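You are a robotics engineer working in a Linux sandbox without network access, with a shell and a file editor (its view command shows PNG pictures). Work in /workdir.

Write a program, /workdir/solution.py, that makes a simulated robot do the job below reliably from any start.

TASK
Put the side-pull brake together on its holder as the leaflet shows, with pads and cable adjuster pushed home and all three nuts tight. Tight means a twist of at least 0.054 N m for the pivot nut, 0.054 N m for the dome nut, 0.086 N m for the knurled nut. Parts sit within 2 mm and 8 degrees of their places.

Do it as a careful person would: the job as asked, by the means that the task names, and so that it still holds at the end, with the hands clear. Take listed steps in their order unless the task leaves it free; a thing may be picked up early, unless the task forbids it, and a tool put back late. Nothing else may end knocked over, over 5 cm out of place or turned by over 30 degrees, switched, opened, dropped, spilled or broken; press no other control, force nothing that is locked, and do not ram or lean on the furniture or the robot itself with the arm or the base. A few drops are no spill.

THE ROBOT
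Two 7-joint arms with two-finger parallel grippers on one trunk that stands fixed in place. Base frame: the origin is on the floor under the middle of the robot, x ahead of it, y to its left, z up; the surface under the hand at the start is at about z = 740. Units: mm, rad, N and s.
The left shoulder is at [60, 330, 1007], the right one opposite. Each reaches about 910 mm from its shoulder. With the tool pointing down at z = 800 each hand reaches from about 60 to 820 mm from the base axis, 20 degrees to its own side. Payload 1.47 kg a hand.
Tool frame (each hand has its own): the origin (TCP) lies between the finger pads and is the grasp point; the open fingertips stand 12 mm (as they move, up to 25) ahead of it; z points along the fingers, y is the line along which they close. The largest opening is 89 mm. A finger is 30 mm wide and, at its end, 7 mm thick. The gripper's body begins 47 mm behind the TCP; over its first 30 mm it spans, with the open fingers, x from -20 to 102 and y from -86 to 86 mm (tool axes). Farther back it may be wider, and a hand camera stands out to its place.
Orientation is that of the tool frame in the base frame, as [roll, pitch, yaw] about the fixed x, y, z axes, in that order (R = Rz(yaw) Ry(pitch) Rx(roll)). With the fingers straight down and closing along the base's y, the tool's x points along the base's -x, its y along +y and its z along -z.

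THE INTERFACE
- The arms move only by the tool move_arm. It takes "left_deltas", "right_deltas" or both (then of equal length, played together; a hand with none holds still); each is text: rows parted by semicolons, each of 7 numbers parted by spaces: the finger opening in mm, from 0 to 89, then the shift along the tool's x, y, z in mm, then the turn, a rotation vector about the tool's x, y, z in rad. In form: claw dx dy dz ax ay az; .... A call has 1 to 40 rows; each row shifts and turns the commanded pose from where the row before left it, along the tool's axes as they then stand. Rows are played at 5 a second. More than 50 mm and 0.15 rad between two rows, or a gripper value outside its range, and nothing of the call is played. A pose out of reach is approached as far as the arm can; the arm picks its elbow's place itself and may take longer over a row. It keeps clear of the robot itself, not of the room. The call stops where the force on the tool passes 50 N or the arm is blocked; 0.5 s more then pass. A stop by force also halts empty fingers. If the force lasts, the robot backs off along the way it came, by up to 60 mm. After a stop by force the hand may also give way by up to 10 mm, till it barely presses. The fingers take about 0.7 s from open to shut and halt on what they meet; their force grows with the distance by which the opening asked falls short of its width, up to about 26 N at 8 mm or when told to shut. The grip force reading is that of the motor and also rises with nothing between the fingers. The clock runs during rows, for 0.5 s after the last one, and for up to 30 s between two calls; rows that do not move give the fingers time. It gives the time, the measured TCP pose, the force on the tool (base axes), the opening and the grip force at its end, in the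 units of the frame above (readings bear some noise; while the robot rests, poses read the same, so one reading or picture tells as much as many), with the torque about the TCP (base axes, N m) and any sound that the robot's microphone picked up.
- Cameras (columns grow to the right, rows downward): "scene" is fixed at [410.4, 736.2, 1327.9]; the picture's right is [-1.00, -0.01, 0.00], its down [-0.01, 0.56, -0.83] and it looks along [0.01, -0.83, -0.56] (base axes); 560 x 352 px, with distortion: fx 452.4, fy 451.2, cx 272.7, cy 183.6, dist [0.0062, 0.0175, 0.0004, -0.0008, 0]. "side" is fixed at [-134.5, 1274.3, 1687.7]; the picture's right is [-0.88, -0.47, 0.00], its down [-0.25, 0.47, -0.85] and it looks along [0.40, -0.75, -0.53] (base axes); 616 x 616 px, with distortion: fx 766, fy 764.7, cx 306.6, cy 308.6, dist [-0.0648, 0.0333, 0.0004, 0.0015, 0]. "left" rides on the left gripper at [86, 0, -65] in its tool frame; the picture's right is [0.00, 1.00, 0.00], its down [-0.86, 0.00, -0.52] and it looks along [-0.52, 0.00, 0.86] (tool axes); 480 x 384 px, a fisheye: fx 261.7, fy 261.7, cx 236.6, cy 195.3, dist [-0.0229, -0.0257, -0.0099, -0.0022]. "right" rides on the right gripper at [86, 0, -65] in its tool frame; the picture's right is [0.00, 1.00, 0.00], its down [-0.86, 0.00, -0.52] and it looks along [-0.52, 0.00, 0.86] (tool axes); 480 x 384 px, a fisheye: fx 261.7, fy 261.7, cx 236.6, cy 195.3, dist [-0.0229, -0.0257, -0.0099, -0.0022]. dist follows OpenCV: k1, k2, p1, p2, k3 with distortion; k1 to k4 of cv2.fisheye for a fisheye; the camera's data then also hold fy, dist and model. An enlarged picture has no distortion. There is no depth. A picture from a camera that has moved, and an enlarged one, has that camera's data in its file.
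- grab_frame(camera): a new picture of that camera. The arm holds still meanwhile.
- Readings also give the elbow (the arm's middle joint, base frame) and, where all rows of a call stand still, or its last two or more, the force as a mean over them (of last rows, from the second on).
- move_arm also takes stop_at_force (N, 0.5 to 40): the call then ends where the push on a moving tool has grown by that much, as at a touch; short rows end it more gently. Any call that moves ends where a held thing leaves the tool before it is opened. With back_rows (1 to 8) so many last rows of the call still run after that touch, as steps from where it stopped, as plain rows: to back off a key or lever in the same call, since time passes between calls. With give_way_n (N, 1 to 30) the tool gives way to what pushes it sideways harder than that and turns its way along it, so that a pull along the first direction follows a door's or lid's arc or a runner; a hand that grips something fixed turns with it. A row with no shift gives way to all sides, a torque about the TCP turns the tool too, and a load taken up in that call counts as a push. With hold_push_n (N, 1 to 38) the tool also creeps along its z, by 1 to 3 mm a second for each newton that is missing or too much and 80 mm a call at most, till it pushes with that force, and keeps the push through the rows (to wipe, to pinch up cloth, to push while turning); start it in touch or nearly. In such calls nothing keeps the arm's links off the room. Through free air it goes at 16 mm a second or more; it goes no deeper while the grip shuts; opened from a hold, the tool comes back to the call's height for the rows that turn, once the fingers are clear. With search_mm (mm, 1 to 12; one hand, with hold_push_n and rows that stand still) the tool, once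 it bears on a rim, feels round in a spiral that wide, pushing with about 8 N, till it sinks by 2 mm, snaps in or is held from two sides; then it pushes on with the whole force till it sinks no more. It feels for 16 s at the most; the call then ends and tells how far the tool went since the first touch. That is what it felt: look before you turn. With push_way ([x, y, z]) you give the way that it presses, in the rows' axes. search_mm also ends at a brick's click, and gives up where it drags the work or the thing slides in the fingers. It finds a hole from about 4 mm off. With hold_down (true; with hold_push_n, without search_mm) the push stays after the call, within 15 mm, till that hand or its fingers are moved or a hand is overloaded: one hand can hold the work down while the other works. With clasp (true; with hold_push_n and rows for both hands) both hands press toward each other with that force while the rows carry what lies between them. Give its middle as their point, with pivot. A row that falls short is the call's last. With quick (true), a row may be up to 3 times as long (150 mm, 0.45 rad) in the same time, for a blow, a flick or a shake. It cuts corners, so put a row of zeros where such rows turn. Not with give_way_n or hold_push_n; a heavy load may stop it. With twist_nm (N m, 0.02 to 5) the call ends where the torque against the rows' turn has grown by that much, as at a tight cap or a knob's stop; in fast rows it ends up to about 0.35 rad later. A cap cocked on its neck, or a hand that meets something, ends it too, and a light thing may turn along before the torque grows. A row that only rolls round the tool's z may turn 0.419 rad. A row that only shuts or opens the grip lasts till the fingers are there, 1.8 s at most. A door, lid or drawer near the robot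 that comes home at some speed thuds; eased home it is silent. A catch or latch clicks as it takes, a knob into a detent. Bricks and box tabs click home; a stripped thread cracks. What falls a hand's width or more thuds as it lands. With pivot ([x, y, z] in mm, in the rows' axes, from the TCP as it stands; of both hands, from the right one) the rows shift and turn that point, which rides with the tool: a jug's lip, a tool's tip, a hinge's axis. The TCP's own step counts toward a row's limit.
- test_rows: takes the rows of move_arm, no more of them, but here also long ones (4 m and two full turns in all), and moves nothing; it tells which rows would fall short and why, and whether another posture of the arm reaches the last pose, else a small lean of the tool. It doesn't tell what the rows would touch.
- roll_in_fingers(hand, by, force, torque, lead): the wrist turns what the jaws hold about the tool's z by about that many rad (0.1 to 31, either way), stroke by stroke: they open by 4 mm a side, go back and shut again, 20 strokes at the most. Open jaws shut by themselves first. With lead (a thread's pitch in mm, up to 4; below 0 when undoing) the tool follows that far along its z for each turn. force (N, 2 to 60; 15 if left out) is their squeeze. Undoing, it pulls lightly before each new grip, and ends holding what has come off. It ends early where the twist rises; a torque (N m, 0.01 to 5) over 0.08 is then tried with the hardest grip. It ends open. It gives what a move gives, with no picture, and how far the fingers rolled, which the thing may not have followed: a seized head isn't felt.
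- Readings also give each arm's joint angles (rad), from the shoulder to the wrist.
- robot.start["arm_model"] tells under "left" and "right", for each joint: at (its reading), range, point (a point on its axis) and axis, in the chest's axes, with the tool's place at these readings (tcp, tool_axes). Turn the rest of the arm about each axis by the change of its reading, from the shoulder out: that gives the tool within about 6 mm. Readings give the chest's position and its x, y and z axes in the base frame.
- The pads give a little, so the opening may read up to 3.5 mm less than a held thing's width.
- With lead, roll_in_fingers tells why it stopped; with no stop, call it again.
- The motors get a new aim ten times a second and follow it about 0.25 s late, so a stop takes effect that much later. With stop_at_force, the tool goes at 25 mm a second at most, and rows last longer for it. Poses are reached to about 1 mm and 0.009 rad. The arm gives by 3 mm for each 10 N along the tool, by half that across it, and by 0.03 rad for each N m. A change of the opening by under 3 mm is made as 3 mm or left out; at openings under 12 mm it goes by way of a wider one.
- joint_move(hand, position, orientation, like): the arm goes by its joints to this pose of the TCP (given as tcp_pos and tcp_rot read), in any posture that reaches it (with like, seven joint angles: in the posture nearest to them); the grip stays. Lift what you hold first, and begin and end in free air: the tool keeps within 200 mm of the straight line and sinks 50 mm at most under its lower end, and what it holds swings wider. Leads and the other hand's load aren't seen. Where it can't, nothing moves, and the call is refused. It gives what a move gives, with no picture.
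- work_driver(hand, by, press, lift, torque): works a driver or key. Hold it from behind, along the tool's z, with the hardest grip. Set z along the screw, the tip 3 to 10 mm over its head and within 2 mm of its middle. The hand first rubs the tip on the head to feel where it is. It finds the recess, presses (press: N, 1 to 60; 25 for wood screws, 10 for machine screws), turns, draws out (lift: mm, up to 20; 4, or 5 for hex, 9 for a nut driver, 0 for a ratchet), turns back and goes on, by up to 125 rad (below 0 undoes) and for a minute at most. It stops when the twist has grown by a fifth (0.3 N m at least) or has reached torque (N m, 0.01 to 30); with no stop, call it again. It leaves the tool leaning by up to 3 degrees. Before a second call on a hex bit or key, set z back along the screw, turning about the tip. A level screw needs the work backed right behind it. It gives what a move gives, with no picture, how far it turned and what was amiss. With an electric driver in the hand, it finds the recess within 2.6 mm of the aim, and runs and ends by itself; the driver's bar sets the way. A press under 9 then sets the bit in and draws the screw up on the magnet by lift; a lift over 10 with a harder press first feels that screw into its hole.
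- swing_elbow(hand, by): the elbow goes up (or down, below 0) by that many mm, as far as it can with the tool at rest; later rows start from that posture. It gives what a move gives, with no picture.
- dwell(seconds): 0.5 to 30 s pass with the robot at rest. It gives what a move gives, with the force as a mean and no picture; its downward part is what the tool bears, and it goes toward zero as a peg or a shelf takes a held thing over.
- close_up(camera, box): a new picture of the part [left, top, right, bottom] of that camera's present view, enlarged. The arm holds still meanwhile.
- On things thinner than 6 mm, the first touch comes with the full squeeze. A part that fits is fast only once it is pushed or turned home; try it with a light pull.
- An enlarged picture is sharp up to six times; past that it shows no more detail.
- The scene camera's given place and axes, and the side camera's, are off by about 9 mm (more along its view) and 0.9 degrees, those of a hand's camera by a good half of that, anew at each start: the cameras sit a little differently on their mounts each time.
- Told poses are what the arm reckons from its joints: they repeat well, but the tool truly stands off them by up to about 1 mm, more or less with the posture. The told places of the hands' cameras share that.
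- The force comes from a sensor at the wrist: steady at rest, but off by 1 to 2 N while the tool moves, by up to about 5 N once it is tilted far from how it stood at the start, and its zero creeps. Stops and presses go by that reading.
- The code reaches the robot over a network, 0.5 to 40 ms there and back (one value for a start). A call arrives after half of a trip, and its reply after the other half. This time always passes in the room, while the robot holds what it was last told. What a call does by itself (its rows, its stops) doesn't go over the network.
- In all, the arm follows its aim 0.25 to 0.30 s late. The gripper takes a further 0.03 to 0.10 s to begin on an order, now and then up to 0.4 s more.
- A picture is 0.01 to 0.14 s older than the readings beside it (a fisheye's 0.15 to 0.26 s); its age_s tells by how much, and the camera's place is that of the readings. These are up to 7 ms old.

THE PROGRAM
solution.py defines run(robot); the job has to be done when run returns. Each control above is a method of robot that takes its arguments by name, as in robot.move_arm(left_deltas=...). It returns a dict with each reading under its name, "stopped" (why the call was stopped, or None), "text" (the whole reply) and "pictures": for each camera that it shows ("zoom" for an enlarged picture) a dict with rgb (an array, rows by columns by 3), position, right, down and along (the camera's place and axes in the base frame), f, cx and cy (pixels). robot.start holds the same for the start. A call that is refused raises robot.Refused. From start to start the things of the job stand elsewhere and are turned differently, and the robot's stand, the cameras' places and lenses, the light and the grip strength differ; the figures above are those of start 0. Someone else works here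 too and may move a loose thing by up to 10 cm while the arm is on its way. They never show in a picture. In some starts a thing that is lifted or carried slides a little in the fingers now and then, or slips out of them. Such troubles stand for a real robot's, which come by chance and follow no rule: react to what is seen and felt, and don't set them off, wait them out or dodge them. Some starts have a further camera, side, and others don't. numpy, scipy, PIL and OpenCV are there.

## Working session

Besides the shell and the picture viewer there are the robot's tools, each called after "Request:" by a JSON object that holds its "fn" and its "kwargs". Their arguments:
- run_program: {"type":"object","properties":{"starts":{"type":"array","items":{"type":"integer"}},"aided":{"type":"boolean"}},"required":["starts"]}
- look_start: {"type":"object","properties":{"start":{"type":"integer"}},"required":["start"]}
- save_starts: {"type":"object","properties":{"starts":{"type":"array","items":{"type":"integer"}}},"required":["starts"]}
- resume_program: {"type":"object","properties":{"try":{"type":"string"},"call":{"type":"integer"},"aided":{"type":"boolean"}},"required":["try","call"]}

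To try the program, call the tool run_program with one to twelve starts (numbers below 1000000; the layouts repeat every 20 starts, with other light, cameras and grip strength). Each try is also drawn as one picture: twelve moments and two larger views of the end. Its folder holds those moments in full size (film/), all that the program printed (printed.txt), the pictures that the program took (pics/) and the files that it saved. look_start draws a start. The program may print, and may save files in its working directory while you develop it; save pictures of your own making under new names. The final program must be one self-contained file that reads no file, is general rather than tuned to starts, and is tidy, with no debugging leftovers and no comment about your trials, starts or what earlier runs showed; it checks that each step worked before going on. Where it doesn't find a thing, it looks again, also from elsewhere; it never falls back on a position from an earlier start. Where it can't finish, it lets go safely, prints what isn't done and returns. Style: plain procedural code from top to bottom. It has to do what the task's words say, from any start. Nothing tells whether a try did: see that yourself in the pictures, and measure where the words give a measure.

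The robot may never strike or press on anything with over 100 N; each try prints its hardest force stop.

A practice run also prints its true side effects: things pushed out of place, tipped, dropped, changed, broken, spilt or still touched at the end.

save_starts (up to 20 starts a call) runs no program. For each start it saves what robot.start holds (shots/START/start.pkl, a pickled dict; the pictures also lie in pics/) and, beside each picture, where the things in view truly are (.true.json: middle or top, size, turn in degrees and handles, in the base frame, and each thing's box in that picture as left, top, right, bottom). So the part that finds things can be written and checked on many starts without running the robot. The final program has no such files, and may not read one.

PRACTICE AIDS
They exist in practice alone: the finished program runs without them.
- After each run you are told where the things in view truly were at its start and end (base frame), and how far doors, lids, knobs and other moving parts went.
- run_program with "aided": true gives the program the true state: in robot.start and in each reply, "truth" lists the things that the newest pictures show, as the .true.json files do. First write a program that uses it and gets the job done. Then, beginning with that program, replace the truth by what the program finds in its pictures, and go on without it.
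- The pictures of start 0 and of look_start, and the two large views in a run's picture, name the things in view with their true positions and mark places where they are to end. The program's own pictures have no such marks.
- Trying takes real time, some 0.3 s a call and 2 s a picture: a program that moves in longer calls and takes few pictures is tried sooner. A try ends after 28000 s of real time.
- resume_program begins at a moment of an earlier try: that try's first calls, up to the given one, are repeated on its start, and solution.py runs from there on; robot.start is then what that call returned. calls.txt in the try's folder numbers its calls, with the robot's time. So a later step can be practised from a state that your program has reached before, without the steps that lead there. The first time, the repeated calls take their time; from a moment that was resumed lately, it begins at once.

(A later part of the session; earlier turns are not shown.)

```bash
cd /workdir; cat src/e_look.py src/f_find.py
```

```text
# ---------------------------------------------------------------- looking

def camera(hand):
    return tool(hand) @ hand.mount


def picture(hand, window):
    """An enlarged picture of a window of the hand's camera; also brings the tool's reading in line with it."""
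    shot = world.robot.close_up(camera=hand.name, box=[float(v) for v in window])["pictures"]["zoom"]
    u, _, v = np.linalg.svd(np.c_[shot["right"], shot["down"], shot["along"]])
    view = {key: shot[key] for key in ("rgb", "f", "cx", "cy")}
    view.update(told=frame(shot["position"], u @ v), opening=width(hand))
    view["cam"] = view["told"] @ hand.lens
    view["tool"] = view["cam"] @ inv(hand.mount)
    before, told = tool(hand), told_tool(hand)
    hand.bias = frame(view["tool"][:3, 3] - told[:3, 3], view["tool"][:3, :3] @ told[:3, :3].T)
    hand.aim = tool(hand) @ inv(before) @ hand.aim
    return view


def look(hand, point, half):
    """An enlarged picture of about half mm to each side of a point."""
    lens = hand.fisheye
    at = apply(inv(camera(hand)), point)
    angle = np.arctan2(np.hypot(at[0], at[1]), at[2])
    radius = lens["f"] * angle * (1 + lens["dist"][0] * angle ** 2 + lens["dist"][1] * angle ** 4)
    rows, columns = lens["rgb"].shape[:2]
    reach = float(np.clip(lens["f"] * half / np.linalg.norm(at), 36, rows / 2 - 20))
    u, v = np.clip(unit(at[:2]) * radius + (lens["cx"], lens["cy"]), reach, (columns - reach, rows - reach))
    return picture(hand, (u - reach, v - reach, u + reach, v + reach))


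def own_fingers(hand, view):
    """The hand's fingers as covers for outline."""
    if "fingers" not in view:
        view["fingers"] = [finger_model(view["opening"]), knuckle_model(view["opening"])]
        for model in view["fingers"]:
            model["slack"] = -0.5
    return [(model, inv(hand.mount)) for model in view["fingers"]]


def vantage(hand, point, yaw, distance, lean=0.0, above=0.25):
    """The tool frame from which the camera sees point at this distance, a little clear of the fingers."""
    T = turn(Z, yaw) @ turn(Y, lean) @ DOWN
    return shift(*point - apply(T @ hand.mount, distance * unit((0, -above, 1)))) @ T


def go_look(hand, point, half, distance=220.0, yaws=(0, 0.8, 1.6, 2.4, 3.1), above=0.25):
    """Takes the open hand to the first vantage in reach and looks at a point of the site; None if there is none."""
    take_turn(hand)
    point = apply(hand.site, point)
    for lean in (0.0, -0.25):
        for yaw in yaws:
            goals = route(hand, hand.aim, vantage(hand, point, hand.side * yaw, distance, lean, above))
            if reachable(hand, goals):
                move(hand, goals[0])
                hand.opening = 89.0
                move(hand, *goals[1:])
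                return look(hand, point, half)
    return None


def chroma(rgb):
    """Lightness, red over green and green over blue, as logarithms."""
    c = np.log(cv2.GaussianBlur(rgb.astype(np.float32), (0, 0), 1.0) + 12)
    return np.stack([c.mean(2), c[..., 0] - c[..., 1], c[..., 1] - c[..., 2]], -1)


def spot_holder(view, top):
    """The middle and the heading of the blue plate in a wide view, or None."""
    c = chroma(view["rgb"])
    blue = cv2.morphologyEx((c[..., 1] + c[..., 2] < -0.25).astype(np.uint8), cv2.MORPH_OPEN, np.ones((3, 3)))
    best = None
    for contour in cv2.findContours(blue, cv2.RETR_EXTERNAL, cv2.CHAIN_APPROX_NONE)[0]:
        points = on_level(view, contour[:, 0], top)[:, :2].astype(np.float32)
        middle, size, angle = cv2.minAreaRect(points)
        misfit = abs(min(size) - 126) + abs(max(size) - 138) + 100 * (1 - cv2.contourArea(points) / max(np.prod(size), 1))
        if misfit < 45 and (best is None or misfit < best[0]):
            best = misfit, np.array(middle), np.radians(angle + (90 if size[0] > size[1] else 0))
    return best and best[1:]


def find_site(hand):
    """Roughly where the holder stands, looked for from above."""
    board_top = 740 + BOARD_THICK
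    for x, y in ((400, 60), (320, 160), (480, 160), (400, -80)):
        move(hand, stance((x, hand.side * y, 1020), 0))
        seen = spot_holder(picture(hand, (60, 5, 415, 360)), board_top + PLATE_TOP)
        if seen is None:
            continue
        view = look(hand, (*seen[0], board_top + PLATE_TOP), 105)
        tries = []
        for angle in seen[1] + np.arange(4) * np.pi / 2:
            S = shift(*seen[0], board_top) @ turn(Z, angle) @ shift(14, -6)
            q, quality = fit(lambda q: [(view, HOLDER, inv(view["cam"]) @ S @ nudge(q), own_fingers(hand, view))],
                             np.zeros(6), (8, 8, 8, 0.01, 0.01, 0.05), (40, 30, 20, 14, 9, 6, 4, 3))
            tries.append((quality, S @ shift(*q[:3]) @ turn(Z, q[5])))
        quality, S = max(tries, key=lambda t: t[0])
        if quality > 0.55:
            return S, view
    raise Trouble("the holder was not found")


def calibrate(hand):
    """Finds how the camera really sits on the hand, from the holder seen all round and from the fingers."""
    take_turn(hand)
    S, first = find_site(hand)
    middle = apply(S, (-14, 6, 25))
    holder_views, finger_views = [first], []
    for yaw, distance, opening in ((0, 210, 89), (1.5, 260, 60), (3.0, 210, 30)):
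        goal = vantage(hand, middle, hand.side * yaw, distance)
        if reachable(hand, [goal]):
            hand.opening = opening
            move(hand, goal)
            holder_views.append(look(hand, middle, 90))
            finger_views.append(look(hand, apply(tool(hand), (0, 0, tip(opening))), 18 + opening / 2))
    if len(finger_views) < 2:
        raise Trouble("the holder could not be seen from all round")
    fingers = [(finger_model(v["opening"]), knuckle_model(v["opening"])) for v in finger_views]

    # The parameters: the camera's error (6), the site's (4), the fingers' (3) and that of each posture (3 each).
    def holder_sights(q):
        site = S @ shift(*q[6:9]) @ turn(Z, q[9])
        return [(v, HOLDER, inv(shift(*error) @ v["told"] @ nudge(q[:6])) @ site, own_fingers(hand, v))
                for v, error in zip(holder_views, q[13:].reshape(-1, 3))]

    def finger_sights(q):
        T = inv(shift(*q[10:13]) @ LENS @ nudge(q[:6]))
        return [(v, f, T, [(k, T)]) for v, (f, k) in zip(finger_views, fingers)]

    spread = np.r_[8, 8, 8, 0.01, 0.01, 0.01, 10, 10, 10, 0.02, 1.5, 0.5, 1.5, np.full(3 * len(holder_views), 0.3)]
    q, _ = fit(holder_sights, 0 * spread, spread, (60, 45, 30, 20, 14, 9, 6), 8)
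    # Turning about the upright leaves the camera's height on the hand open; only the fingers show it.
    higher = np.zeros(len(q))
    higher[:3], higher[8] = -LENS[2, :3], 1
    tries = [fit(lambda h: finger_sights(q + h * higher), [start], [4], (14, 9, 6), 8) for start in range(-32, 33, 4)]
    q = q + max(tries, key=lambda t: t[1])[0] * higher
    hand.mount = LENS @ nudge(q[:6])
    q, quality = fit(lambda q: holder_sights(q) + finger_sights(q), q, spread, (16, 11, 7, 5, 3, 3), 6)
    quality = min(quality, fit(finger_sights, q, 1e-3 * spread, (3,))[1])
    note("calibrated", hand.name, len(holder_views), (q[:13] * np.r_[1, 1, 1, 1e3, 1e3, 1e3, 1, 1, 1, 1e3, 1, 1, 1]).round(1), round(quality, 2), (S @ shift(*q[6:9]))[:3, 3].round(2))
    if quality < 0.35:
        raise Trouble("the camera could not be calibrated")
    hand.lens, hand.mount = nudge(q[:6]), shift(*q[10:13]) @ LENS @ nudge(q[:6])
    hand.site = S @ shift(*q[6:9]) @ turn(Z, q[9])
    grid = np.mgrid[-170:91:10, -230:231:10, 0:1].reshape(3, -1).T
    grid = apply(hand.site, grid[np.abs(grid[:, :2] - (-14, 6)).max(1) > 85])
    samples = []
    for view in holder_views + [look(hand, middle, 130)]:
        uv = pixels(dict(view, cam=view["told"] @ hand.lens), grid).astype(int)
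        uv = uv[((uv >= 0) & (uv < view["rgb"].shape[1::-1])).all(1)]
        samples.append(chroma(view["rgb"])[uv[:, 1], uv[:, 0]])
    hand.board = np.median(np.concatenate(samples), 0)


# ---------------------------------------------------------------- finding parts

def ramp(value, none, full):
    return np.clip((value - none) / (full - none), 0, 1)


def likeness(hand, view, colour):
    """How much each pixel looks like a colour, judged against the board's colour."""
    if colour not in view:
        light, red, yellow = np.moveaxis(chroma(view["rgb"]) - hand.board, 2, 0)
        warm = red + yellow
        not_blue = ramp(warm, -0.85, -0.68)
        if colour == "red":
            share = ramp(red - 0.5 * yellow, 0.25, 0.5)
        elif colour == "brass":
            share = ramp(yellow - 0.5 * np.abs(red), 0.04, 0.22)
        elif colour == "grey":
            share = ramp(warm, -0.12, -0.32) * not_blue * ramp(red, 0.1, 0) * ramp(light, -0.45, -0.05)
        else:
            share = np.minimum(ramp(warm, -0.05, -0.22) * not_blue * ramp(light, -0.1, -0.35),
                               ramp(-light / 0.35 - warm / 0.2, 2.1, 4.0))
        view[colour] = share.astype(np.float32)
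    return view[colour]


def site_in(hand, view):
    return inv(view["cam"]) @ hand.site


def paint(canvas, view, shape, T, scale=1.0, corner=(0, 0)):
    """Fills the silhouette of a shape whose frame in the camera's frame is T."""
    for loft in shape:
        seen = apply(T, loft)
        if seen[..., 2].min() > 10:
            uv = np.round((project(view, seen) - corner) * scale * 8).astype(np.int32)
            for k in range(len(uv) - 1):
                cv2.fillConvexPoly(canvas, cv2.convexHull(uv[k:k + 2].reshape(-1, 2)), 1, cv2.LINE_8, 3)
    return canvas


def covers(hand, view, part, near, radius):
    """The things that may hide a part: the fingers, the holder and the parts within radius of a place."""
    C = site_in(hand, view)
    return own_fingers(hand, view) + [
        (p.model, C @ p.pose) for p in [world.holder] + world.parts if p is not part and p.pose is not None
        and np.linalg.norm(centre(p.model, p.pose) - near) < p.model["radius"] + radius]


def centre(model, T):
    return apply(T, model["middle"])


def unexplained(hand, view, colour, known):
    """The likeness of a colour, without the known things."""
    mask = np.zeros(view["rgb"].shape[:2], np.uint8)
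    for model, T in known:
        shape = model["shape"][1:] if model is HOLDER else model["shape"]
        paint(mask, view, shape, T)
    return likeness(hand, view, colour) * (1 - cv2.dilate(mask, np.ones((5, 5))))


def contrast_mask(inside, border):
    """Weights that give the mean within a silhouette less the mean just around it."""
    around = cv2.dilate(inside, cv2.getStructuringElement(cv2.MORPH_ELLIPSE, (2 * border + 1,) * 2)) - inside
    return (inside / max(inside.sum(), 1) - around / max(around.sum(), 1)).astype(np.float32)


def refine(hand, part, pose, views, spread, reaches=(8, 5, 3, 3), colour=None):
    """Fits a part's pose on the site to views; spread is along and about the site's axes."""
    middle = centre(part.model, pose)
    known = [covers(hand, view, part, middle, part.model["radius"] + 40) + [(SLAB, site_in(hand, view))]
             for view in views]

    def moved(q):
        return shift(*middle) @ nudge(q) @ shift(*-middle) @ pose

    q, quality = fit(lambda q: [(v, part.model, site_in(hand, v) @ moved(q), k) for v, k in zip(views, known)],
                     np.zeros(6), spread, reaches, 7 if colour else 4, colour)
    return moved(q), quality


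def colour_match(hand, part, pose, views):
    """How well a part's silhouette stands out in its colour, from about 0 to 1."""
    scores = []
    for view in views:
        T = site_in(hand, view) @ pose
        inside = paint(np.zeros(view["rgb"].shape[:2], np.uint8), view, part.model["painted"], T)
        weights = contrast_mask(inside, int(2 * view["f"] / np.linalg.norm(T[:3, 3])) + 1)
        known = covers(hand, view, part, centre(part.model, pose), part.model["radius"] + 40)
        scores.append((weights * unexplained(hand, view, COLOURS[part.kind], known)).sum())
    return float(np.mean(scores))


def judge(hand, part, pose, views, spread, reaches=(12, 8, 5, 3, 3)):
    """A fitted pose and a score of how well both the edges and the colour agree with it."""
    pose, quality = refine(hand, part, pose, views, spread, reaches)
    return pose, np.sqrt(quality * max(colour_match(hand, part, pose, views), 0))


def rough_poses(hand, part, views, guess, upset):
    """The best places near guess for each way in which a part may lie, best first."""
    model = part.model
    pitch, reach = model["radius"] / 20, 14 + model["radius"] / 3
    top = 50 if floor_at(guess) > 0 else 17
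    steps = np.arange(-reach, reach, max(pitch, 1.0))
    grid = np.stack(np.meshgrid(guess[0] + steps, guess[1] + steps, np.arange(-10, top, max(pitch, 1.5))), -1)
    grid = grid.reshape(-1, 3)
    foot = np.r_[guess[:2], floor_at(guess)]
    poses = []
    for T in resting_turns(part.kind, upset):
        low = apply(T, model["points"])[:, 2].min()
        poses.append(shift(*foot - np.r_[centre(model, T)[:2], low]) @ T)
    maps = []
    for view in views:
        C = site_in(hand, view)
        scale = np.linalg.norm(apply(C, foot)) / view["f"] / pitch
        offsets = np.round((project(view, apply(C, grid)) - project(view, apply(C, foot))) * scale).astype(int)
        first = offsets.min(0)
        corner = project(view, apply(C, foot + Z * min(model["radius"], 16))) - 36 / scale
        share = unexplained(hand, view, COLOURS[part.kind], covers(hand, view, part, foot, model["radius"] + 70))
        share = cv2.GaussianBlur(share, (0, 0), 0.4 / scale)
        crop = cv2.warpAffine(share, np.c_[np.eye(2) * scale, -corner * scale - first],
                              [int(n) for n in offsets.max(0) - first + 72])
        maps.append((view, C, scale, corner, crop, offsets - first))
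    found = []
    for T in poses:
        total = 0
        for view, C, scale, corner, crop, offsets in maps:
            inside = paint(np.zeros((72, 72), np.uint8), view, model["painted"], C @ T, scale, corner)
            total = total + cv2.matchTemplate(crop, contrast_mask(inside, 3), cv2.TM_CCORR)[offsets[:, 1], offsets[:, 0]]
        found.append((total.max() / len(views), shift(*grid[total.argmax()] - foot) @ T))
    return sorted(found, key=lambda f: -f[0])


def recognise(hand, part, views, guess, upset=False):
    """The likeliest pose of a part near guess, and a score that is over about 0.45 where it is the part."""
    best, tried = (0.0, None), []
    for rough, pose in rough_poses(hand, part, views, guess, upset):
        face = 0 if part.kind in ARMS else tuple(pose[2, :3].round(1))
        if rough < 0.15 or tried.count(face) >= {"spring": 24, "red": 8, "silver": 8}.get(part.kind, 3):
            continue
        tried.append(face)
        if part.kind in ARMS:
            pose, _ = refine(hand, part, pose, views, (4, 4, 4, 0.2, 0.2, 0.2), (26, 18, 12, 8), COLOURS[part.kind])
        pose, score = judge(hand, part, pose, views, (3, 3, 3, 0.12, 0.12, 0.15), (14, 10, 7, 5, 3, 3))
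        best = max(best, (score, pose), key=lambda b: b[0])
    return best


def settled(hand, part, pose, views):
    """A pose that is nearly upright on one of the site's levels, made exactly so and fitted again."""
    pose = righted(part.kind, pose)
    middle = centre(part.model, pose)
    levels = np.unique(floor_at(middle + [(0, 0, 0), (5, 0, 0), (-5, 0, 0), (0, 5, 0), (0, -5, 0)]))
    if any(np.linalg.norm(middle[:2] - peg) < 14 for peg in PEGS.values()):
        levels = np.r_[levels, PEG_TOP]
    flat = shift(*middle) @ swing(pose[:3, 2], Z) @ shift(*-middle) @ pose
    rise = levels - apply(flat, part.model["points"])[:, 2].min()
    rise = rise[np.abs(rise).argmin()]
    if part.kind in ARMS or tilt(pose) > (0.06 if part.kind == "pad" else 0.14) or abs(rise) > 3.5:
        return pose
    return refine(hand, part, raised(flat, rise), views, (2, 2, 1e-3, 1e-5, 1e-5, 0.05))[0]


def inspect(hand, place, half):
    """Two close views of a place from different sides."""
    views = [go_look(hand, place, half, 220, yaws, 0.1) for yaws in ((0, 0.5, 3.1), (1.9, 1.5, 2.4, 1.1))]
    return [view for view in views if view is not None]


def blobs(hand, view, colour, radius):
    """Places (strength, point) where something of a colour and about this radius lies that isn't known yet."""
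    known = covers(hand, view, None, np.zeros(3), 1000)
    per_mm = view["f"] / (view["cam"][2, 3] - hand.site[2, 3])

    def disc(mm):
        return cv2.getStructuringElement(cv2.MORPH_ELLIPSE, (int(mm * per_mm) | 1,) * 2)

    share = cv2.morphologyEx(unexplained(hand, view, colour, known), cv2.MORPH_OPEN, disc(2.5))
    share = share - cv2.morphologyEx(likeness(hand, view, colour), cv2.MORPH_OPEN, disc(28))
    size = min(0.45 * radius, 17)
    share = cv2.GaussianBlur(np.maximum(share, 0), (0, 0), size * per_mm) * max(size / 8, 1)
    peaks = np.argwhere((share >= cv2.dilate(share, disc(3 * size))) & (share > 0.12))
    points = apply(inv(hand.site), on_level(view, peaks[:, ::-1], hand.site[2, 3] + 5))
    return [(share[v, u] * (0.4 if p[0] > BOARD[1] + 28 else 1), p) for (v, u), p in zip(peaks, points)
            if BOARD[0] - 68 < p[0] < BOARD[1] + 140 and 8 < min(u, v) and max(u, v) < len(share) - 8]


def nearest_hand(place):
    y = apply(world.hands[0].site, place)[1]
    return max(world.hands, key=lambda hand: hand.side * y + 40 * (hand is world.busy))


def examine(hand, wanted, place, upset):
    """Looks closely at a place and takes note of the wanted part that lies there, if one does."""
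    views = inspect(hand, place, max(part.model["radius"] for part in wanted) + 30)
    if len(views) < 2:
        return None
    kinds = {part.kind: part for part in reversed(wanted)}
    results = [(*recognise(hand, part, views, place), part) for part in kinds.values()]
    if upset:
        results += [(*recognise(hand, part, views, place, True), part) for part in kinds.values() if part.kind in ARMS]
    score, pose, part = max(results, key=lambda r: r[0])
    note("examined", place.round(), [(r[2].kind, round(r[0], 2)) for r in results])
    if score < 0.42:
        return None
    part.pose, part.views = settled(hand, part, pose, views), (hand, views)
    return part


def search(hand, places, wanted, yaws=(0, 0.8, 1.6, 2.4, 3.1), upset=False):
    """Surveys places with a hand and looks closely at whatever might be one of the wanted parts."""
    views = [view for view in (go_look(hand, place, 135, 340, yaws, 0.3) for place in places) if view is not None]
    for colour in ("red", "grey", "black", "brass"):
        seen = []
        while len(seen) < 5 and (missing := [p for p in wanted if p.pose is None and COLOURS[p.kind] == colour]):
            found = [blob for view in views for radius in {min(p.model["radius"], 12) if p.kind not in ARMS else 60
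                                                            for p in missing}
                     for blob in blobs(hand, view, colour, radius)]
            found = [(s, p) for s, p in found if s > (0.12 if upset else 0.25)
                     and hand.side * apply(hand.site, p)[1] > -70 and all(np.linalg.norm(p - q) > 14 for q in seen)]
            if not found:
                break
            seen.append(max(found, key=lambda blob: blob[0])[1])
            examine(hand, missing, seen[-1], upset)
```

```bash
cd /workdir; cat src/g_plan.py src/h_work.py
```

```text
# ---------------------------------------------------------------- choosing grips

MAP_CORNER, MAP_SIZE = np.array([-340, -440]), (880, 640)
ROUND = ("spacer", "brass", "nylon", "steel", "knurled")
NUTS = ("nut", "dome", "knurled")
WASHERS = ("brass", "nylon", "steel")
ARMS = ("red", "silver")

# Where a part may be gripped: the point between the pads, the heading of the fingers' flat side (degrees), the
# part's width there, how far the fingertips reach past the point, and a cost.
GRIPS = {
    "spacer": [((0, 0, 4), a, 18, 2.5, 0) for a in range(0, 180, 15)],
    "knurled": [((0, 0, 4), a, 16, 2.2, 0) for a in range(0, 180, 15)],
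    "nut": [((0, 0, 2.5), a, 10, 1.6, 0) for a in (0, 60, 120)],
    "dome": [((0, 0, 2.5), a, 10, 1.6, 0) for a in (0, 60, 120)],
    "spring": [((1.4, 0, 3), 90, 18.8, 3, 0)],
    "red": [((0, 0, 3), 76, 17.9, 3.8, 0), ((0.8, 29, 3), 93, 13.1, 3.8, 2),
            ((-7.6, -15.5, 3), 64, 17.3, 3.8, 1), ((-13.5, -23.3, 3), 44, 16.9, 3.8, 2)],
    "silver": [((-13.8, 23.2, 3), 137, 17, 3.8, 0), ((-18.5, 26.7, 3), 147, 17.5, 3.8, 1),
               ((25.5, 33, 3), 70, 13.6, 3.8, 1)],
    "pad": [((0, 0, 38), 90, 13, 4, 0)],
    "adjuster": [((17.2, 0, 0), 0, 13, 2.5, 0)],
}
for kind, across in (("brass", 16.6), ("nylon", 16.8), ("steel", 14.8)):
    GRIPS[kind] = [((0, 0, 1), a, across, depth, cost) for a in range(0, 180, 15) for depth, cost in ((3.3, 0), (1, 3))]


def relief(without):
    """Height maps of the site without one part: widened a little, and widened by a comfortable margin."""
    cells = np.mgrid[:MAP_SIZE[0], :MAP_SIZE[1]][::-1].transpose(1, 2, 0) + MAP_CORNER
    heights = floor_at(cells).astype(np.float32)
    shape = placed(world.holder.pose, HOLDER["shape"][1:]) + RACK["shape"]
    for part in world.parts:
        if part is not without and part.pose is not None:
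            shape = shape + placed(part.pose, part.model["shape"])
    bands = [loft[k:k + 2].reshape(-1, 3) for loft in shape for k in range(len(loft) - 1)]
    tops = np.full(MAP_SIZE, -99, np.float32)
    for band in sorted(bands, key=lambda b: b[:, 2].max()):
        cv2.fillConvexPoly(tops, cv2.convexHull(np.round(band[:, :2] - MAP_CORNER).astype(np.int32)), band[:, 2].max())
    heights = np.maximum(heights, tops)
    leaflet = ((cells[..., 0] - BOARD[1] - 32) * 1.8 - BOARD_THICK).astype(np.float32)
    return [np.maximum(cv2.dilate(heights, cv2.getStructuringElement(cv2.MORPH_ELLIPSE, (n, n))), leaflet - gap)
            for n, gap in ((3, 14), (9, -8))]


def hand_points(opening):
    """Points on the edges and the front faces of the hand, in the tool's frame."""
    points = []
    for middle, half in zip(*hand_boxes(opening)):
        n = np.ceil(2 * half / (3.0 if half[1] < 7 else 9.0)).astype(int) + 1
        grid = np.stack(np.meshgrid(*[np.linspace(-1, 1, k) for k in n]), -1).reshape(-1, 3)
        on_edge = (np.abs(grid) > 0.999).sum(1) >= 2
        points.append(middle + half * grid[on_edge | (grid[:, 2] > 0.999) | (np.abs(grid[:, 0]) > 0.999)])
    return np.concatenate(points)


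def overlap(heights, points):
    """How far points would have to rise to be clear of a height map."""
    cell = np.clip(np.round(points[:, 1::-1] - MAP_CORNER[::-1]).astype(int), 0, np.array(MAP_SIZE) - 1)
    return float((heights[cell[:, 0], cell[:, 1]] - points[:, 2]).max())


def crowding(maps, points):
    """The cost of how near the hand comes to other things."""
    tight, roomy = overlap(maps[0], points), overlap(maps[1], points)
    return 30 * max(tight - 0.3, 0) + 1.5 * max(tight + 1, 0) + 0.6 * min(max(roomy - max(tight, 0), 0), 8)


def awkwardness(hand, T):
    """The cost of a tool frame's lean and of its yaw."""
    lean = np.degrees(np.arccos(np.clip(-T[2, 2], -1, 1)))
    yaw = hand.side * yaw_of(hand, T)
    return (lean / 25) ** 2 + 100 * max(lean - 66, 0) + 3 * max(0.2 - yaw, 0) + 2 * max(yaw - 3.3, 0)


def righted(kind, T):
    """The most upright of the poses that look the same as T."""
    middle = MODELS[kind]["middle"]
    if kind == "adjuster":
        up = T[2, :3]
        return T @ turn(X, np.arctan2(-up[1], up[2]))
    if T[2, 2] < 0 and kind not in ARMS + ("dome",):
        T = T @ shift(*middle) @ turn(X, np.pi) @ shift(*-middle)
    if kind in ROUND and tilt(T) > 0.02:
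        T = T @ turn(Z, heading(T[2, :2]))
    return T


def grip_frame(point, yaw, gap, depth, pitch=0.0, roll=0.0, aside=0.0):
    angles = np.radians([yaw, pitch, roll])
    return (shift(*point) @ turn(Z, angles[0]) @ turn(Y, angles[1]) @ turn(X, angles[2]) @ DOWN
            @ shift(aside, 0, depth - tip(gap)))


def fitting_grips(kind):
    """Grips (tool frame in the part's frame, width, cost) with which a part can be fitted."""
    variants = [(0, 0, 0, 0)]
    if kind in ARMS:
        variants += [(0, roll, 0, 2) for roll in (-12, 12)] + [(pitch, 0, 0, 3) for pitch in (-7, 7)]
    elif kind in WASHERS + ("spacer", "pad"):
        variants += [(0, 0, aside, 1.5 + abs(aside) / 6) for aside in (-11, -6, 6, 11)]
    return [(grip_frame(point, yaw + half, gap, depth, pitch, roll, aside), gap, cost + extra)
            for point, yaw, gap, depth, cost in GRIPS[kind] for half in (0, 180)
            for pitch, roll, aside, extra in variants]


def turning_grips(kind):
    """Slanted grips with which a part that lies on its side can be set upright."""
    spots = [(point, yaw, gap) for point, yaw, gap, _, _ in GRIPS[kind] if kind not in ROUND or yaw == 0]
    if kind == "pad":
        spots = [((0, 0, 32), 90, 13), ((2, 0, 32), 0, 11.5)]
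    elif kind == "adjuster":
        spots = [((6.5, 0, 0), 0, 13)]
    elif kind in ("nut", "dome"):
        spots += [((0, 0, 2.5), a, 11.6) for a in (30, 90, 150)]
    return [(grip_frame(point, yaw + half, gap, depth, pitch, 0, aside), gap, abs(aside) / 12 + 4 - depth)
            for point, yaw, gap in spots for half in (0, 180) for pitch in range(-120, 121, 15)
            for depth in (3, 4) for aside in (-12.5, -8, 0, 8, 12.5)]


def takeable(hand, part, grips, maps):
    """The grips that reach a part where it lies, each with its opening and its cost."""
    found, points = [], {}
    for G, gap, cost in grips:
        T = part.pose @ G
        cost += awkwardness(hand, T)
        if cost < 40 and abs(T[2, 1]) < 0.6:
            for play, extra in ((4, 0), (2, 2.5)):
                opening = round(gap + 2 * play)
                if opening not in points:
                    points[opening] = hand_points(opening)
                found.append((cost + extra + crowding(maps, apply(T, points[opening])), G, gap, opening))
    return sorted((f for f in found if f[0] < 40), key=lambda f: f[0])[:80]


def seat_of(part):
    return part.carrier.pose @ part.seat


def seat_turns(part):
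    """The poses on its seat that are all right for a part."""
    if part.kind in ROUND + NUTS:
        return [seat_of(part) @ turn(Z, a) for a in np.arange(24) * np.pi / 12]
    return [seat_of(part)]


def fitting_plans(hand, part, maps):
    """Ways for a hand to take a part and fit it."""
    plans = []
    for cost, G, gap, opening in takeable(hand, part, fitting_grips(part.kind), maps):
        points = apply(G, hand_points(gap + 6))
        options = []
        for S in seat_turns(part):
            lift = max(overlap(maps[0], apply(S, points)) + 0.5, 0) if part.kind in WASHERS else 0
            S = raised(S, min(lift, 3.5))
            yaw = hand.side * yaw_of(hand, S @ G)
            options.append((crowding(maps, apply(S, points)) + awkwardness(hand, S @ G) + abs(yaw - 1.6) / 2, S))
        extra, S = min(options, key=lambda o: o[0])
        plans.append(SimpleNamespace(hand=hand, cost=cost + extra, grip=G, gap=gap, opening=opening, goal=S))
    return plans


def free_spot(maps, near, radius):
    """The nearest place on the bare board with room around it."""
    bare = (np.abs(maps[0]) < 0.01).astype(np.uint8)
    room = cv2.distanceTransform(bare, cv2.DIST_L2, 3)
    cells = np.argwhere(room >= min(radius, room.max()))[:, ::-1] + MAP_CORNER
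    return np.r_[cells[np.linalg.norm(cells - near[:2], axis=1).argmin()], 0]


def turning_plans(hand, part, maps):
    """Ways for a hand to take a part and set it down upright, or so nearly that it tips the right way."""
    spot = free_spot(maps, centre(part.model, part.pose), part.model["radius"] + 22)
    leans, drop = {"pad": ((0,), 0.5), "dome": ((0, 15), 6)}.get(part.kind, ((0, 20, 40), 14))
    plans = []
    for cost, G, gap, opening in takeable(hand, part, turning_grips(part.kind), maps)[:40]:
        points = apply(G, hand_points(gap + 8))
        for lean in leans:
            U = swing(part.pose[:3, 2], Z) @ part.pose
            U = turn(unit(np.cross(Z, part.pose[:3, 2])), min(np.radians(lean), tilt(part.pose))) @ U
            options = []
            for a in np.arange(12) * np.pi / 6:
                S = turn(Z, a) @ U
                S = shift(*spot - np.r_[centre(part.model, S)[:2], apply(S, part.model["points"])[:, 2].min()]) @ S
                lift = max(overlap(maps[0], apply(S, points)) + 1, 0)
                outward = (S @ G)[:2, 2] @ unit((1, -0.5 * hand.side))
                options.append((lift / 2 + 50 * max(lift - drop, 0) + awkwardness(hand, S @ G) - 2 * outward
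                                + crowding(maps, apply(raised(S, lift), points)), raised(S, lift)))
            for extra, S in sorted(options, key=lambda o: o[0])[:2]:
                plans.append(SimpleNamespace(hand=hand, cost=cost + extra + lean / 12, grip=G, gap=gap,
                                             opening=opening, goal=S))
    return plans


def choose(part, planner):
    """The cheapest plan that is in a hand's reach, or None."""
    maps = relief(part)
    plans = []
    for hand in world.hands:
        across = max(-hand.side * apply(hand.site, centre(part.model, part.pose))[1], 0)
        for plan in planner(hand, part, maps):
            plan.cost += across / 40 + 0.5 * (hand is not world.busy)
            plans.append(plan)
    failed = []
    for plan in sorted((p for p in plans if p.cost < 45), key=lambda p: p.cost):
        hand = plan.hand
        start, end = hand.site @ part.pose @ plan.grip, hand.site @ plan.goal @ plan.grip
        if any(h is hand and np.linalg.norm(rotvec(inv(F) @ T)) < 0.3 and np.linalg.norm((F - T)[:3, 3]) < 30
               for h, F in failed for T in (start, end)):
            continue
        take_turn(hand)
        there = route(hand, hand.aim, start @ shift(z=-HOVER)) + [start]
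        if not reachable(hand, there):
            failed.append((hand, start))
        elif not reachable(hand, there + route(hand, start, end)):
            failed.append((hand, end))
        else:
            return plan
    return None


# ---------------------------------------------------------------- taking and fitting

def approach(hand, goal, step, force):
    """Goes straight to goal in short rows; returns whether something was touched on the way."""
    frames = path(hand, [goal], step, 0.02)
    stopped = play(hand, frames, stop_at_force=force) if frames else None
    if stopped and "as much as was asked" not in stopped:
        raise Trouble(stopped)
    play(hand, [hand.aim] * 2)
    return bool(stopped)


def pick(plan, part):
    """Takes a part and lifts it clear."""
    hand, model = plan.hand, part.model
    goals = route(hand, hand.aim, hand.site @ part.pose @ plan.grip @ shift(z=-HOVER))
    move(hand, goals[0])
    hand.opening = plan.opening
    move(hand, *goals[1:])
    view = look(hand, apply(hand.site, centre(model, part.pose)), model["radius"] + 12)
    spread = (2, 2, 1, 0.02, 0.02, 0.03) if part.kind in ARMS else (2, 2, 1e-3, 1e-5, 1e-5, 0.04)
    pose, score = judge(hand, part, part.pose, [view], spread, (22, 15, 10, 6, 4, 3))
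    note("hover", part.name, round(score, 2), (centre(model, pose) - centre(model, part.pose)).round(1), view["n"])
    if score < 0.38:
        raise Trouble(f"the {part.name} is not where it was")
    part.pose = pose
    goal = hand.site @ pose @ plan.grip
    move(hand, goal @ shift(z=-20))
    touched = approach(hand, goal @ shift(z=-5), 3, 5) or approach(hand, goal, 1, 3)
    miss = inv(goal) @ tool(hand)
    note("reached", touched, miss[:3, 3].round(2), read(hand, "ft_force"))
    if miss[2, 3] < -2:
        move(hand, hand.aim @ shift(z=-HOVER))
        raise Trouble(f"the fingers could not get round the {part.name}")
    hand.held = inv(plan.grip @ shift(miss[0, 3], 0, miss[2, 3]))
    set_fingers(hand, 0)
    note("closed", width(hand), plan.gap, read(hand, "grasp_force"), read(hand, "ft_force"))
    part.pose = None
    move(hand, hand.aim @ shift(z=-4), step=2)
    move(hand, raised(hand.aim, 30), step=10)
    if not plan.gap - 5 < width(hand) < plan.gap + 2.5:
        raise Trouble(f"the {part.name} is not in the fingers")


def carry_along(thing, pose):
    """Notes a new pose for a thing and for all that is fitted to it."""
    for part in world.parts:
        if part.fitted and part.carrier is thing:
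            carry_along(part, pose @ inv(thing.pose) @ part.pose)
    thing.pose = pose


def sight_held(hand, part, view):
    """Measures how a part sits in the fingers; returns how well it was seen."""
    pivot = centre(part.model, hand.held)
    spread = (1.5, 1, 1.5, 0.05, 0.05, 0.04) if part.kind in ARMS else (1.5, 1, 1e-3, 0.01, 0.05, 0.04)

    def held(q):
        return shift(*pivot) @ nudge(q) @ shift(*-pivot) @ hand.held

    q, quality = fit(lambda q: [(view, part.model, inv(hand.mount) @ held(q), own_fingers(hand, view))], np.zeros(6),
                     spread, (16, 11, 7, 5, 3, 3), 4)
    note("held", part.name, q[:3].round(2), np.degrees(q[3:]).round(1), round(quality, 2), view["n"])
    hand.held = held(q)
    return quality


def sight_holder(hand, view, hiding=()):
    """Measures where the holder stands and how the arms are swung; returns the site's frame as the view has it."""
    things = [world.holder] + [p for p in world.parts if p.fitted]
    arms = [p for p in things if p.kind in ARMS]
    C, hiding = site_in(hand, view), own_fingers(hand, view) + list(hiding)

    def swung(p, r):
        """The change of a thing's pose, in the holder's frame."""
        for k, arm in enumerate(arms):
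            if p is arm or p.carrier is arm:
                return shift(*r[6 + 3 * k:8 + 3 * k]) @ turn(Z, r[8 + 3 * k])
        return np.eye(4)

    def sights(r):
        H = world.holder.pose
        frames = [C @ H @ nudge(r) @ swung(p, r) @ inv(H) @ p.pose for p in things]
        return [(view, p.model, T, hiding + [(o.model, U) for o, U in zip(things, frames) if o is not p])
                for p, T in zip(things, frames)]

    spread = np.r_[2, 2, 0.4, 0.002, 0.002, 0.01, [0.2, 0.2, 0.015] * len(arms)]
    r, quality = fit(sights, 0 * spread, spread, (18, 12, 8, 5, 3, 3))
    note("holder", r[:3].round(2), np.degrees(r[5]).round(2), r[6:].round(3), round(quality, 2))
    if quality < 0.3:
        raise Trouble("the holder is not where it was")
    H = world.holder.pose
    for arm in arms:
        carry_along(arm, H @ swung(arm, r) @ inv(H) @ arm.pose)
    carry_along(world.holder, H @ shift(*r[:2]) @ turn(Z, r[5]))
    return hand.site @ H @ nudge(r) @ inv(world.holder.pose)


def slide(hand, way, goal, step, limit, zero):
    """Goes along way, on a pin or in a slot, as far as goal and yields to side forces; returns what is left."""
    left = np.inf
    for _ in range(4):
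        touched = approach(hand, shift(*way * (way @ (goal - hand.aim)[:3, 3])) @ hand.aim, step, limit)
        push = force(hand) - zero
        aside = push - way * (way @ push)
        before, left = left, way @ (goal - tool(hand))[:3, 3]
        note("slide", touched, round(left, 2), push.round(1))
        if np.linalg.norm(aside) > 1.5:
            hand.aim = shift(*aside / SIDE_STIFFNESS + 0.2 * unit(aside)) @ hand.aim
        if not touched or left < 0.6 or (np.linalg.norm(aside) < 1.5 and left > before - 0.3):
            break
    return left


def guide_in(plan, part):
    """Brings a held part to the mouth of its seat and a little way in.

    Returns the way in, the tool's frame once the part is seated, and the force reading in free air.
    """
    hand, back = plan.hand, X if part.kind == "adjuster" else Z
    rest, site = inv(part.carrier.pose) @ plan.goal, hand.site
    outside = part.travel - back @ (rest - part.seat)[:3, 3]

    def tool_at(out):
        return site @ part.carrier.pose @ shift(*back * (outside + out)) @ rest @ inv(hand.held)

    move(hand, *route(hand, hand.aim, raised(tool_at(7), 2)))
    for _ in range(3):
        mouth = (tool_at(0) @ hand.held)[:3, 3]
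        view = look(hand, mouth + Z * (6 if part.kind == "pad" else -6), 70 if part.kind in ARMS else 45)
        sight_held(hand, part, view)
        site = sight_holder(hand, view, [(part.model, inv(hand.mount) @ hand.held)])
        way = -(site @ part.carrier.pose)[:3, :3] @ back
        move(hand, tool_at(3.5))
        zero = force(hand)
        note("above", (inv(tool_at(0)) @ tool(hand))[:3, 3].round(2))
        depth = 3 - slide(hand, way, tool_at(-3), 0.8, 4, zero)
        note("entry", (inv(tool_at(0)) @ tool(hand))[:3, 3].round(2), force(hand))
        if depth > (0.2 if part.kind == "dome" else 1.6):
            return way, tool_at(-outside), zero
        hand.held = inv(tool(hand)) @ shift(*-way * depth) @ tool(hand) @ hand.held
        move(hand, shift(*-way * 3) @ hand.aim)
    raise Trouble(f"the {part.name} does not go in")


def press(hand, way, newtons, zero):
    """Pushes along way with a force while evening out side forces, and eases off; returns the force reached."""
    trail = [hand.aim]
    for _ in range(14):
        push = force(hand) - zero
        along = -way @ push
        if along >= newtons:
            break
        deeper = min((newtons + 1.5 - along) / (SIDE_STIFFNESS - 4.2 * abs(way[2])), 4 if along > 2 else 2)
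        play(hand, [shift(*way * deeper + 0.7 * (push + along * way) / SIDE_STIFFNESS) @ hand.aim] * 2)
        note("  press", (force(hand) - zero).round(1), (inv(hand.site) @ tool(hand))[:3, 3].round(1), snd())
        trail.append(hand.aim)
    play(hand, trail[-1:] * 3 + trail[::-1] + trail[:1])
    return along


def holds_fast(hand, way, zero):
    """Tries the gripped part with a light pull against way, and gives it back."""
    start = hand.aim
    for out in np.arange(1, 7.0):
        play(hand, [shift(*-way * out) @ start] * 2)
        pull = way @ (force(hand) - zero)
        note("  pull", out, (force(hand) - zero).round(1), (inv(hand.site) @ tool(hand))[:3, 3].round(1))
        if pull > 3:
            break
    play(hand, [start] * 3)
    return pull > 3


def let_go(hand, gap, rise):
    set_fingers(hand, gap + 6)
    hand.held = None
    move(hand, hand.aim @ shift(z=-rise), step=10)


def check_seat(hand, part, goal):
    view = look(hand, apply(hand.site, centre(part.model, goal)), part.model["radius"] + 20)
    spread = (0.5, 0.5, 2, 0.02, 0.02, 0.03)
    pose, quality = refine(hand, part, goal, [view], spread, (12, 8, 5, 3, 3))
    note("seat", part.name, round(quality, 2), (inv(goal) @ pose)[:3, 3].round(2), np.degrees(rotvec(inv(goal) @ pose)).round(1), view["n"])
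    return pose


def stroke_range(hand, part, at, opening):
    """The widest span of yaws through which the open hand can turn round a nut at tool position at."""
    heights, points = relief(part)[0], hand_points(opening)
    yaws = np.sort(hand.side * np.arange(0.1, 4.7, 0.1))
    clash = np.array([max(overlap(heights, apply(inv(hand.site) @ stance(at, yaw), points)), 0) for yaw in yaws])
    spans = sorted(((i, j) for i in range(len(yaws)) for j in range(i + 8, len(yaws))),
                   key=lambda s: 30 * clash[s[0]:s[1] + 1].max() + s[0] - s[1])
    for i, j in spans[:200:7]:
        here = hand.aim[:3, 3]
        if reachable(hand, [stance(here, yaws[i] - 0.15), stance(here, yaws[j] + 0.15)]):
            return yaws[i], yaws[j]
    raise Trouble("the wrist has no room to turn")


def twist(hand):
    return read(hand, "moment")[2]


def screw_down(plan, part, site, zero):
    """Turns a nut that sits on its thread, stroke by stroke, till it is tight; ends with the fingers open."""
    hand, wanted = plan.hand, TIGHT[part.kind]
    at, lowest = hand.aim[:3, 3].copy(), (site @ plan.goal @ inv(hand.held))[2, 3]
    loose, period = plan.gap + (4.5 if part.kind == "knurled" else 6), 0.1 if part.kind == "knurled" else np.pi / 3
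    low, high = stroke_range(hand, part, (*at[:2], lowest), loose)
    note("range", low, high, at[2] - lowest)
    rest, turned = twist(hand), 0.0
    while turned < 2 * np.pi * (THREAD[part.kind] + 2.5):
        yaw = yaw_of(hand, hand.aim)
        steps = np.linspace(0, 1, int((yaw - low) / 0.2) + 2)[1:] * max(yaw - low, 0)
        stopped = play(hand, [stance((*at[:2], max(at[2] - s / (2 * np.pi), lowest)), yaw - s) for s in steps],
                       twist_nm=0.05)
        made = yaw - yaw_of(hand, tool(hand))
        at[2], turned, yaw = max(at[2] - made / (2 * np.pi), lowest), turned + made, yaw - made
        note("stroke", stopped and stopped[:70], round(turned, 2), round(at[2] - lowest, 1), (force(hand) - zero).round(1), twist(hand), width(hand))
        while stopped and yaw > low - 0.1 and twist(hand) - rest < 1.6 * wanted and turned < 99:
            yaw, turned = yaw - 0.03, turned + 0.03
            play(hand, [stance(at, yaw)] * 2)
            note("  fine", twist(hand), width(hand))
        tight = twist(hand) - rest >= 1.6 * wanted
        set_fingers(hand, loose)
        if tight:
            return turned
        back = int((high - yaw) / period) * period
        rest = twist(hand)
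        play(hand, [stance(at, yaw + s * back) for s in np.r_[np.linspace(0, 1, int(back / 0.38) + 2)[1:], 1, 1]])
        set_fingers(hand, 0)
        at[:2] += 0.5 * (force(hand) - zero)[:2] / SIDE_STIFFNESS
    raise Trouble(f"the {part.name} does not come tight")
```

```bash
cd /workdir; cat src/i_job.py devhooks.py build.sh dev.py exp.py; ls runs; ls
```

```text
# ---------------------------------------------------------------- the job

def list_parts():
    """The parts in the leaflet's order: what carries each, its seat there, and how far it travels onto it."""
    parts = {"holder": world.holder}
    stack = PLATE_TOP + np.cumsum([0, 8, 6, 2, 6, 2, 6, 2, 5])
    for name, kind, carrier, seat, travel in (
            ("pivot spacer", "spacer", "holder", shift(z=stack[0]), BOLT_TOP - stack[0]),
            ("return spring", "spring", "holder", shift(z=stack[1]), BOLT_TOP - stack[1]),
            ("first brass washer", "brass", "holder", shift(z=stack[2]), BOLT_TOP - stack[2]),
            ("red arm", "red", "holder", shift(z=stack[3]) @ turn(Z, 0.012), BOLT_TOP - stack[3]),
            ("nylon washer", "nylon", "holder", shift(z=stack[4]), BOLT_TOP - stack[4]),
            ("silver arm", "silver", "holder", shift(z=stack[5]) @ turn(Z, -0.012), BOLT_TOP - stack[5]),
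            ("second brass washer", "brass", "holder", shift(z=stack[6]), BOLT_TOP - stack[6]),
            ("pivot nut", "nut", "holder", shift(z=stack[7]), BOLT_TOP - stack[7]),
            ("dome nut", "dome", "holder", shift(z=stack[8]), BOLT_TOP - stack[8]),
            ("red arm's pad", "pad", "red arm", shift(SHOE_X, 6.6 - SHOE_BACK, -14) @ turn(Z, -np.pi / 2), 32),
            ("silver arm's pad", "pad", "silver arm", shift(SHOE_X, SHOE_BACK - 6.6, -22) @ turn(Z, np.pi / 2), 32),
            ("cable adjuster", "adjuster", "silver arm", shift(*BARREL[:3, 3]), 17.8),
            ("cable washer", "steel", "red arm", shift(*STUD, 6), STUD_TOP - 6),
            ("knurled nut", "knurled", "red arm", shift(*STUD, 8), STUD_TOP - 8)):
        pose = shift(*PEGS[name], PEG_TOP) if name in PEGS else CRADLE if kind == "adjuster" else None
        parts[name] = SimpleNamespace(name=name, kind=kind, model=MODELS[kind], carrier=parts[carrier], seat=seat,
                                      travel=travel, pose=pose, fitted=False)
    return list(parts.values())[1:]


def survey_places(hand):
    return [(x, hand.side * y, 0) for x, y in ((55, 90), (55, 280), (-135, 280), (-135, 90))]


def prepare(robot):
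    world.robot, world.reply = robot, robot.start
    world.holder = SimpleNamespace(name="holder", kind="holder", model=HOLDER, carrier=None, pose=np.eye(4), fitted=True)
    world.parts = list_parts()
    world.hands = [new_hand("right"), new_hand("left")]
    world.busy = world.hands[1]
    for hand in world.hands:
        calibrate(hand)
        search(hand, survey_places(hand), world.parts)


# ======== development hooks
import pickle as _pk
np.set_printoptions(precision=2,suppress=True,linewidth=200)
_LOG=open('log.txt','w'); _VIEWS=[]; TAG=['']
np.set_printoptions(legacy='1.25')
def note(*w): print('%.0f'%world.reply['clock'],*w,file=_LOG,flush=True)
_picture=picture
def picture(hand,window):
    v=_picture(hand,window)
    k={a:b for a,b in v.items() if a!='rgb'}; k['jpg']=cv2.imencode('.png',v['rgb'])[1]; k['tag']=TAG[0]; k['mount']=hand.mount; k['hand']=hand.name; k['board']=hand.board; k['site']=hand.site; k['clock']=world.reply['clock']; k['n']=v['n']=len(_VIEWS)
    _VIEWS.append(k); return v
def dump(extra=None): _pk.dump(dict(views=_VIEWS,extra=extra),open('views.pkl','wb'))
def save_state():
    import glob
    for p in world.parts: p.views=None
    _pk.dump(dict(hands=world.hands,parts=world.parts,busy=world.busy,holder=world.holder),open('state_%.1f.pkl'%world.reply['clock'],'wb'))
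    note('STATE saved')
def load_state(robot,f):
    d=_pk.load(open(f,'rb')); world.robot=robot; world.reply=robot.start
    world.hands,world.parts,world.busy=d['hands'],d['parts'],d['busy']
    for p in world.parts: p.model=MODELS[p.kind]
    for h in world.hands:
        if not hasattr(h,'fisheye'): h.fisheye=_pk.load(open('/workdir/shots/%s/start.pkl'%f.split('_start')[1].split('/')[0],'rb'))['pictures'][h.name]
    world.holder=d.get('holder') or SimpleNamespace(name="holder", kind="holder", model=HOLDER, carrier=None, pose=np.eye(4), fitted=True)
    world.holder.model=HOLDER
    if 'holder' not in d:
        new=list_parts()
        for p,q in zip(world.parts,new): q.pose,q.fitted=p.pose,p.fitted
        world.parts=new
import glob,time as _time
_T0=_time.time()
def note(*w): print('%.0f'%world.reply['clock'],*w,file=_LOG,flush=True)
def snd(): return [l for l in world.reply['text'].split('\n') if not l.startswith(('left','right','clock','chest'))]
def real(): note('REAL',round(_time.time()-_T0),'cpu',round(_time.process_time()))
#!/bin/sh
cd /workdir; cat src/[a-y]_*.py devhooks.py ${1:-exp.py} > solution.py; python3 -c "import ast;ast.parse(open('solution.py').read())"
import pickle,json,glob,sys
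for _f in sorted(glob.glob('/workdir/src/[a-y]_*.py')): exec(compile(open(_f).read(),_f,'exec'))
from PIL import Image
from mont import mont
np.set_printoptions(precision=2,suppress=True,linewidth=160)
def told(z):
    R=np.c_[z['right'],z['down'],z['along']]; u,_,v=np.linalg.svd(R)
    return frame(z['position'],u@v)
def loadv(f):
    z=json.load(open(f+'.json')); z['rgb']=np.array(Image.open(f+'.png').convert('RGB')); z['told']=told(z); z['cam']=z['told']; return z
def loadp(f):
    P=pickle.load(open(f,'rb'))
    for z in P: z['told']=told(z); z['cam']=z['told']
    return P
def draw(view,items,scale=1,img=None,crop=False):
    im=cv2.resize(view['rgb'],None,fx=scale,fy=scale,interpolation=cv2.INTER_CUBIC) if img is None else img
    U=[]
    for it in items:
        model,T=it[:2]; covers=it[2] if len(it)>2 else ()
        uv=outline(view,model,T,covers,4/scale)[1]; U.append(uv)
        for u in uv:
            x,y=np.round((u+0.5)*scale-0.5).astype(int); im[y:y+1,x:x+1]=(0,255,0)
            if scale==1: im[y:y+1,x:x+2]=(0,255,0)
    if crop:
        U=np.concatenate(U)*scale; lo=U.min(0);hi=U.max(0);c=(lo+hi)/2;r=(hi-lo).max()/2+15
        im=cv2.getRectSubPix(im,(int(2*r),int(2*r)),(float(int(c[0]))+.5,float(int(c[1]))+.5))
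    return im
def fitshape(build,p0,ps,sights,q0,qs,reaches=(10,7,5,4,3,3,3),spacing=4,verbose=True):
    """joint fit of shape params p (dict of arrays) and pose params q; sights(q)->[(view,key,T,covers)], build(p)->{key:model}"""
    keys=list(p0); sizes=[np.size(p0[k]) for k in keys]
    flat=lambda d:np.concatenate([np.broadcast_to(np.array(d[k],float),np.shape(p0[k])).ravel() for k in keys])
    def un(v):
        o={};i=0
        for k,n in zip(keys,sizes): o[k]=v[i:i+n].reshape(np.shape(p0[k])) if np.ndim(p0[k]) else v[i]; i+=n
        return o
    x0=np.r_[flat(p0),q0]; sp=np.r_[flat({k:ps.get(k,ps.get('*',1.0)) for k in keys}),qs]; n=sum(sizes); x=x0.copy()
    for reach in reaches:
        M=build(un(x[:n])); found=[]
        for view,key,T,covers in sights(x[n:]):
            pts,uv,nr,rim,(ei,sh)=outline(view,M[key],T,covers,spacing)
            off,cl=find_edges(view,uv,nr,reach) if len(uv) else (np.zeros(0),np.zeros(0))
            found.append((ei,sh,nr,(uv*nr).sum(1)+off,cl))
        cl=np.concatenate([f[4] for f in found])
        def misses(x,M=None):
            M=M or build(un(x[:n])); o=[]
            for (view,key,T,_),(ei,sh,nr,t,_) in zip(sights(x[n:]),found):
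                e=M[key]['edges'][ei]; o.append((project(view,apply(T,e[:,0]+(e[:,1]-e[:,0])*sh[:,None]))*nr).sum(1)-t)
            return np.concatenate(o)
        m=misses(x,M)
        J=np.stack([(misses(x+1e-4*sp*d,M if i>=n else None)-m)*1e4 if sp[i]>1e-5 else 0*m for i,d in enumerate(np.eye(len(x)))],1)
        st=np.zeros(len(x))
        for w in (0.6*reach,0.4*reach,0.25*reach,0.25*reach):
            W=0.1*cl/(1+((m+J@st)/w)**2)**2
            st=-np.linalg.solve((J.T*W)@J+np.eye(len(x)),(J.T*W)@m+(x-x0)/np.maximum(sp,1e-9))
        x=x+st*sp; r=m+J@st
        if verbose: print(reach,'quality %.3f'%np.mean(cl*np.exp(-.5*(r/1.2)**2)),'med %.2f'%np.median(np.abs(r[cl>.5])),len(r))
    return un(x[:n]),x[n:]
def show(p):
    for k,v in p.items(): print(k,'=',np.round(v,2).tolist())
def rect(view,T,half,n=480,grid=2):
    g=(np.arange(n)+.5)/n*2*half-half; xx,yy=np.meshgrid(g,-g)
    uv=project(view,apply(T,np.stack([xx,yy,0*xx],-1))).astype(np.float32)
    im=cv2.remap(view['rgb'],uv,None,cv2.INTER_CUBIC)
    if grid:
      for a in np.arange(-(half//grid)*grid,half,grid):
        for b in np.arange(-(half//grid)*grid,half,grid):
            i=int((half-b)/2/half*n); j=int((a+half)/2/half*n)
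            im[i:i+2,j:j+2]=(255,0,255) if a==0 or b==0 else (0,255,0)
    return im
def loadrun(d):
    D=pickle.load(open(d+'/views.pkl','rb'))
    for v in D['views']: v['rgb']=cv2.imdecode(v.pop('jpg'),1)
    return D['views'],D['extra']
def run(robot):
    for rows in ("89 0.3 0.3 0.1 0.002 0.002 -0.41","89 0 0 0.1 0 0 -0.41","89 1.5 0 1 0.01 0.01 0.41","89 0 0 5 0 0 0.41"):
        try: r=robot.move_arm(left_deltas=rows); print(rows,'ok',r['clock'],r['stopped'])
        except robot.Refused as e: print(rows,e)
    r=robot.move_arm(left_deltas="20 0 0 0 0 0 0"); print(r['clock'],r['left_gripper_width'])
    r=robot.move_arm(left_deltas="16 0 0 0 0 0 0"); print(r['clock'],r['left_gripper_width'])
    r=robot.move_arm(left_deltas=";".join(["16 0 0 0 0 0 -0.41"]*9),twist_nm=0.05); print(r['clock'],r['stopped'],r['left_moment'])
    r=robot.move_arm(left_deltas=";".join(["16 0 0 0 0 0 0.41"]*9),twist_nm=0.05); print(r['clock'],r['stopped'],r['left_moment'],r['left_tcp_rot'])
    r=robot.move_arm(left_deltas="0 0 0 0 0 0 0"); print(r['clock'],r['left_gripper_width'],r['left_grasp_force'],list(r))
002_start0
003_start0
004_start3
005_start3
006_start3
007_start3
008_start5
009_start5
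009_start7
010_start0
010_start11
010_start3
011_start0
012_start2
013_start2
014_start2
015_start2
016_start2
017_start2
018_start2
019_start2
020_start2
021_start2
022_start2
023_start2
024_start2
025_start2
026_start0
D3.pkl
build.sh
collect.py
dev.py
devhooks.py
exp.py
lib0.py
m_holder.py
m_holder2.py
m_holder3.py
m_red.py
m_silver.py
m_small.py
m_small2.py
m_stand.py
mont.py
pics
runs
shots
solution.py
src
start0
t1.py
t2.py
t3.py
t4.py
t5.py
t6.py
t7.py
t8.py
tr.py
tri.py
```

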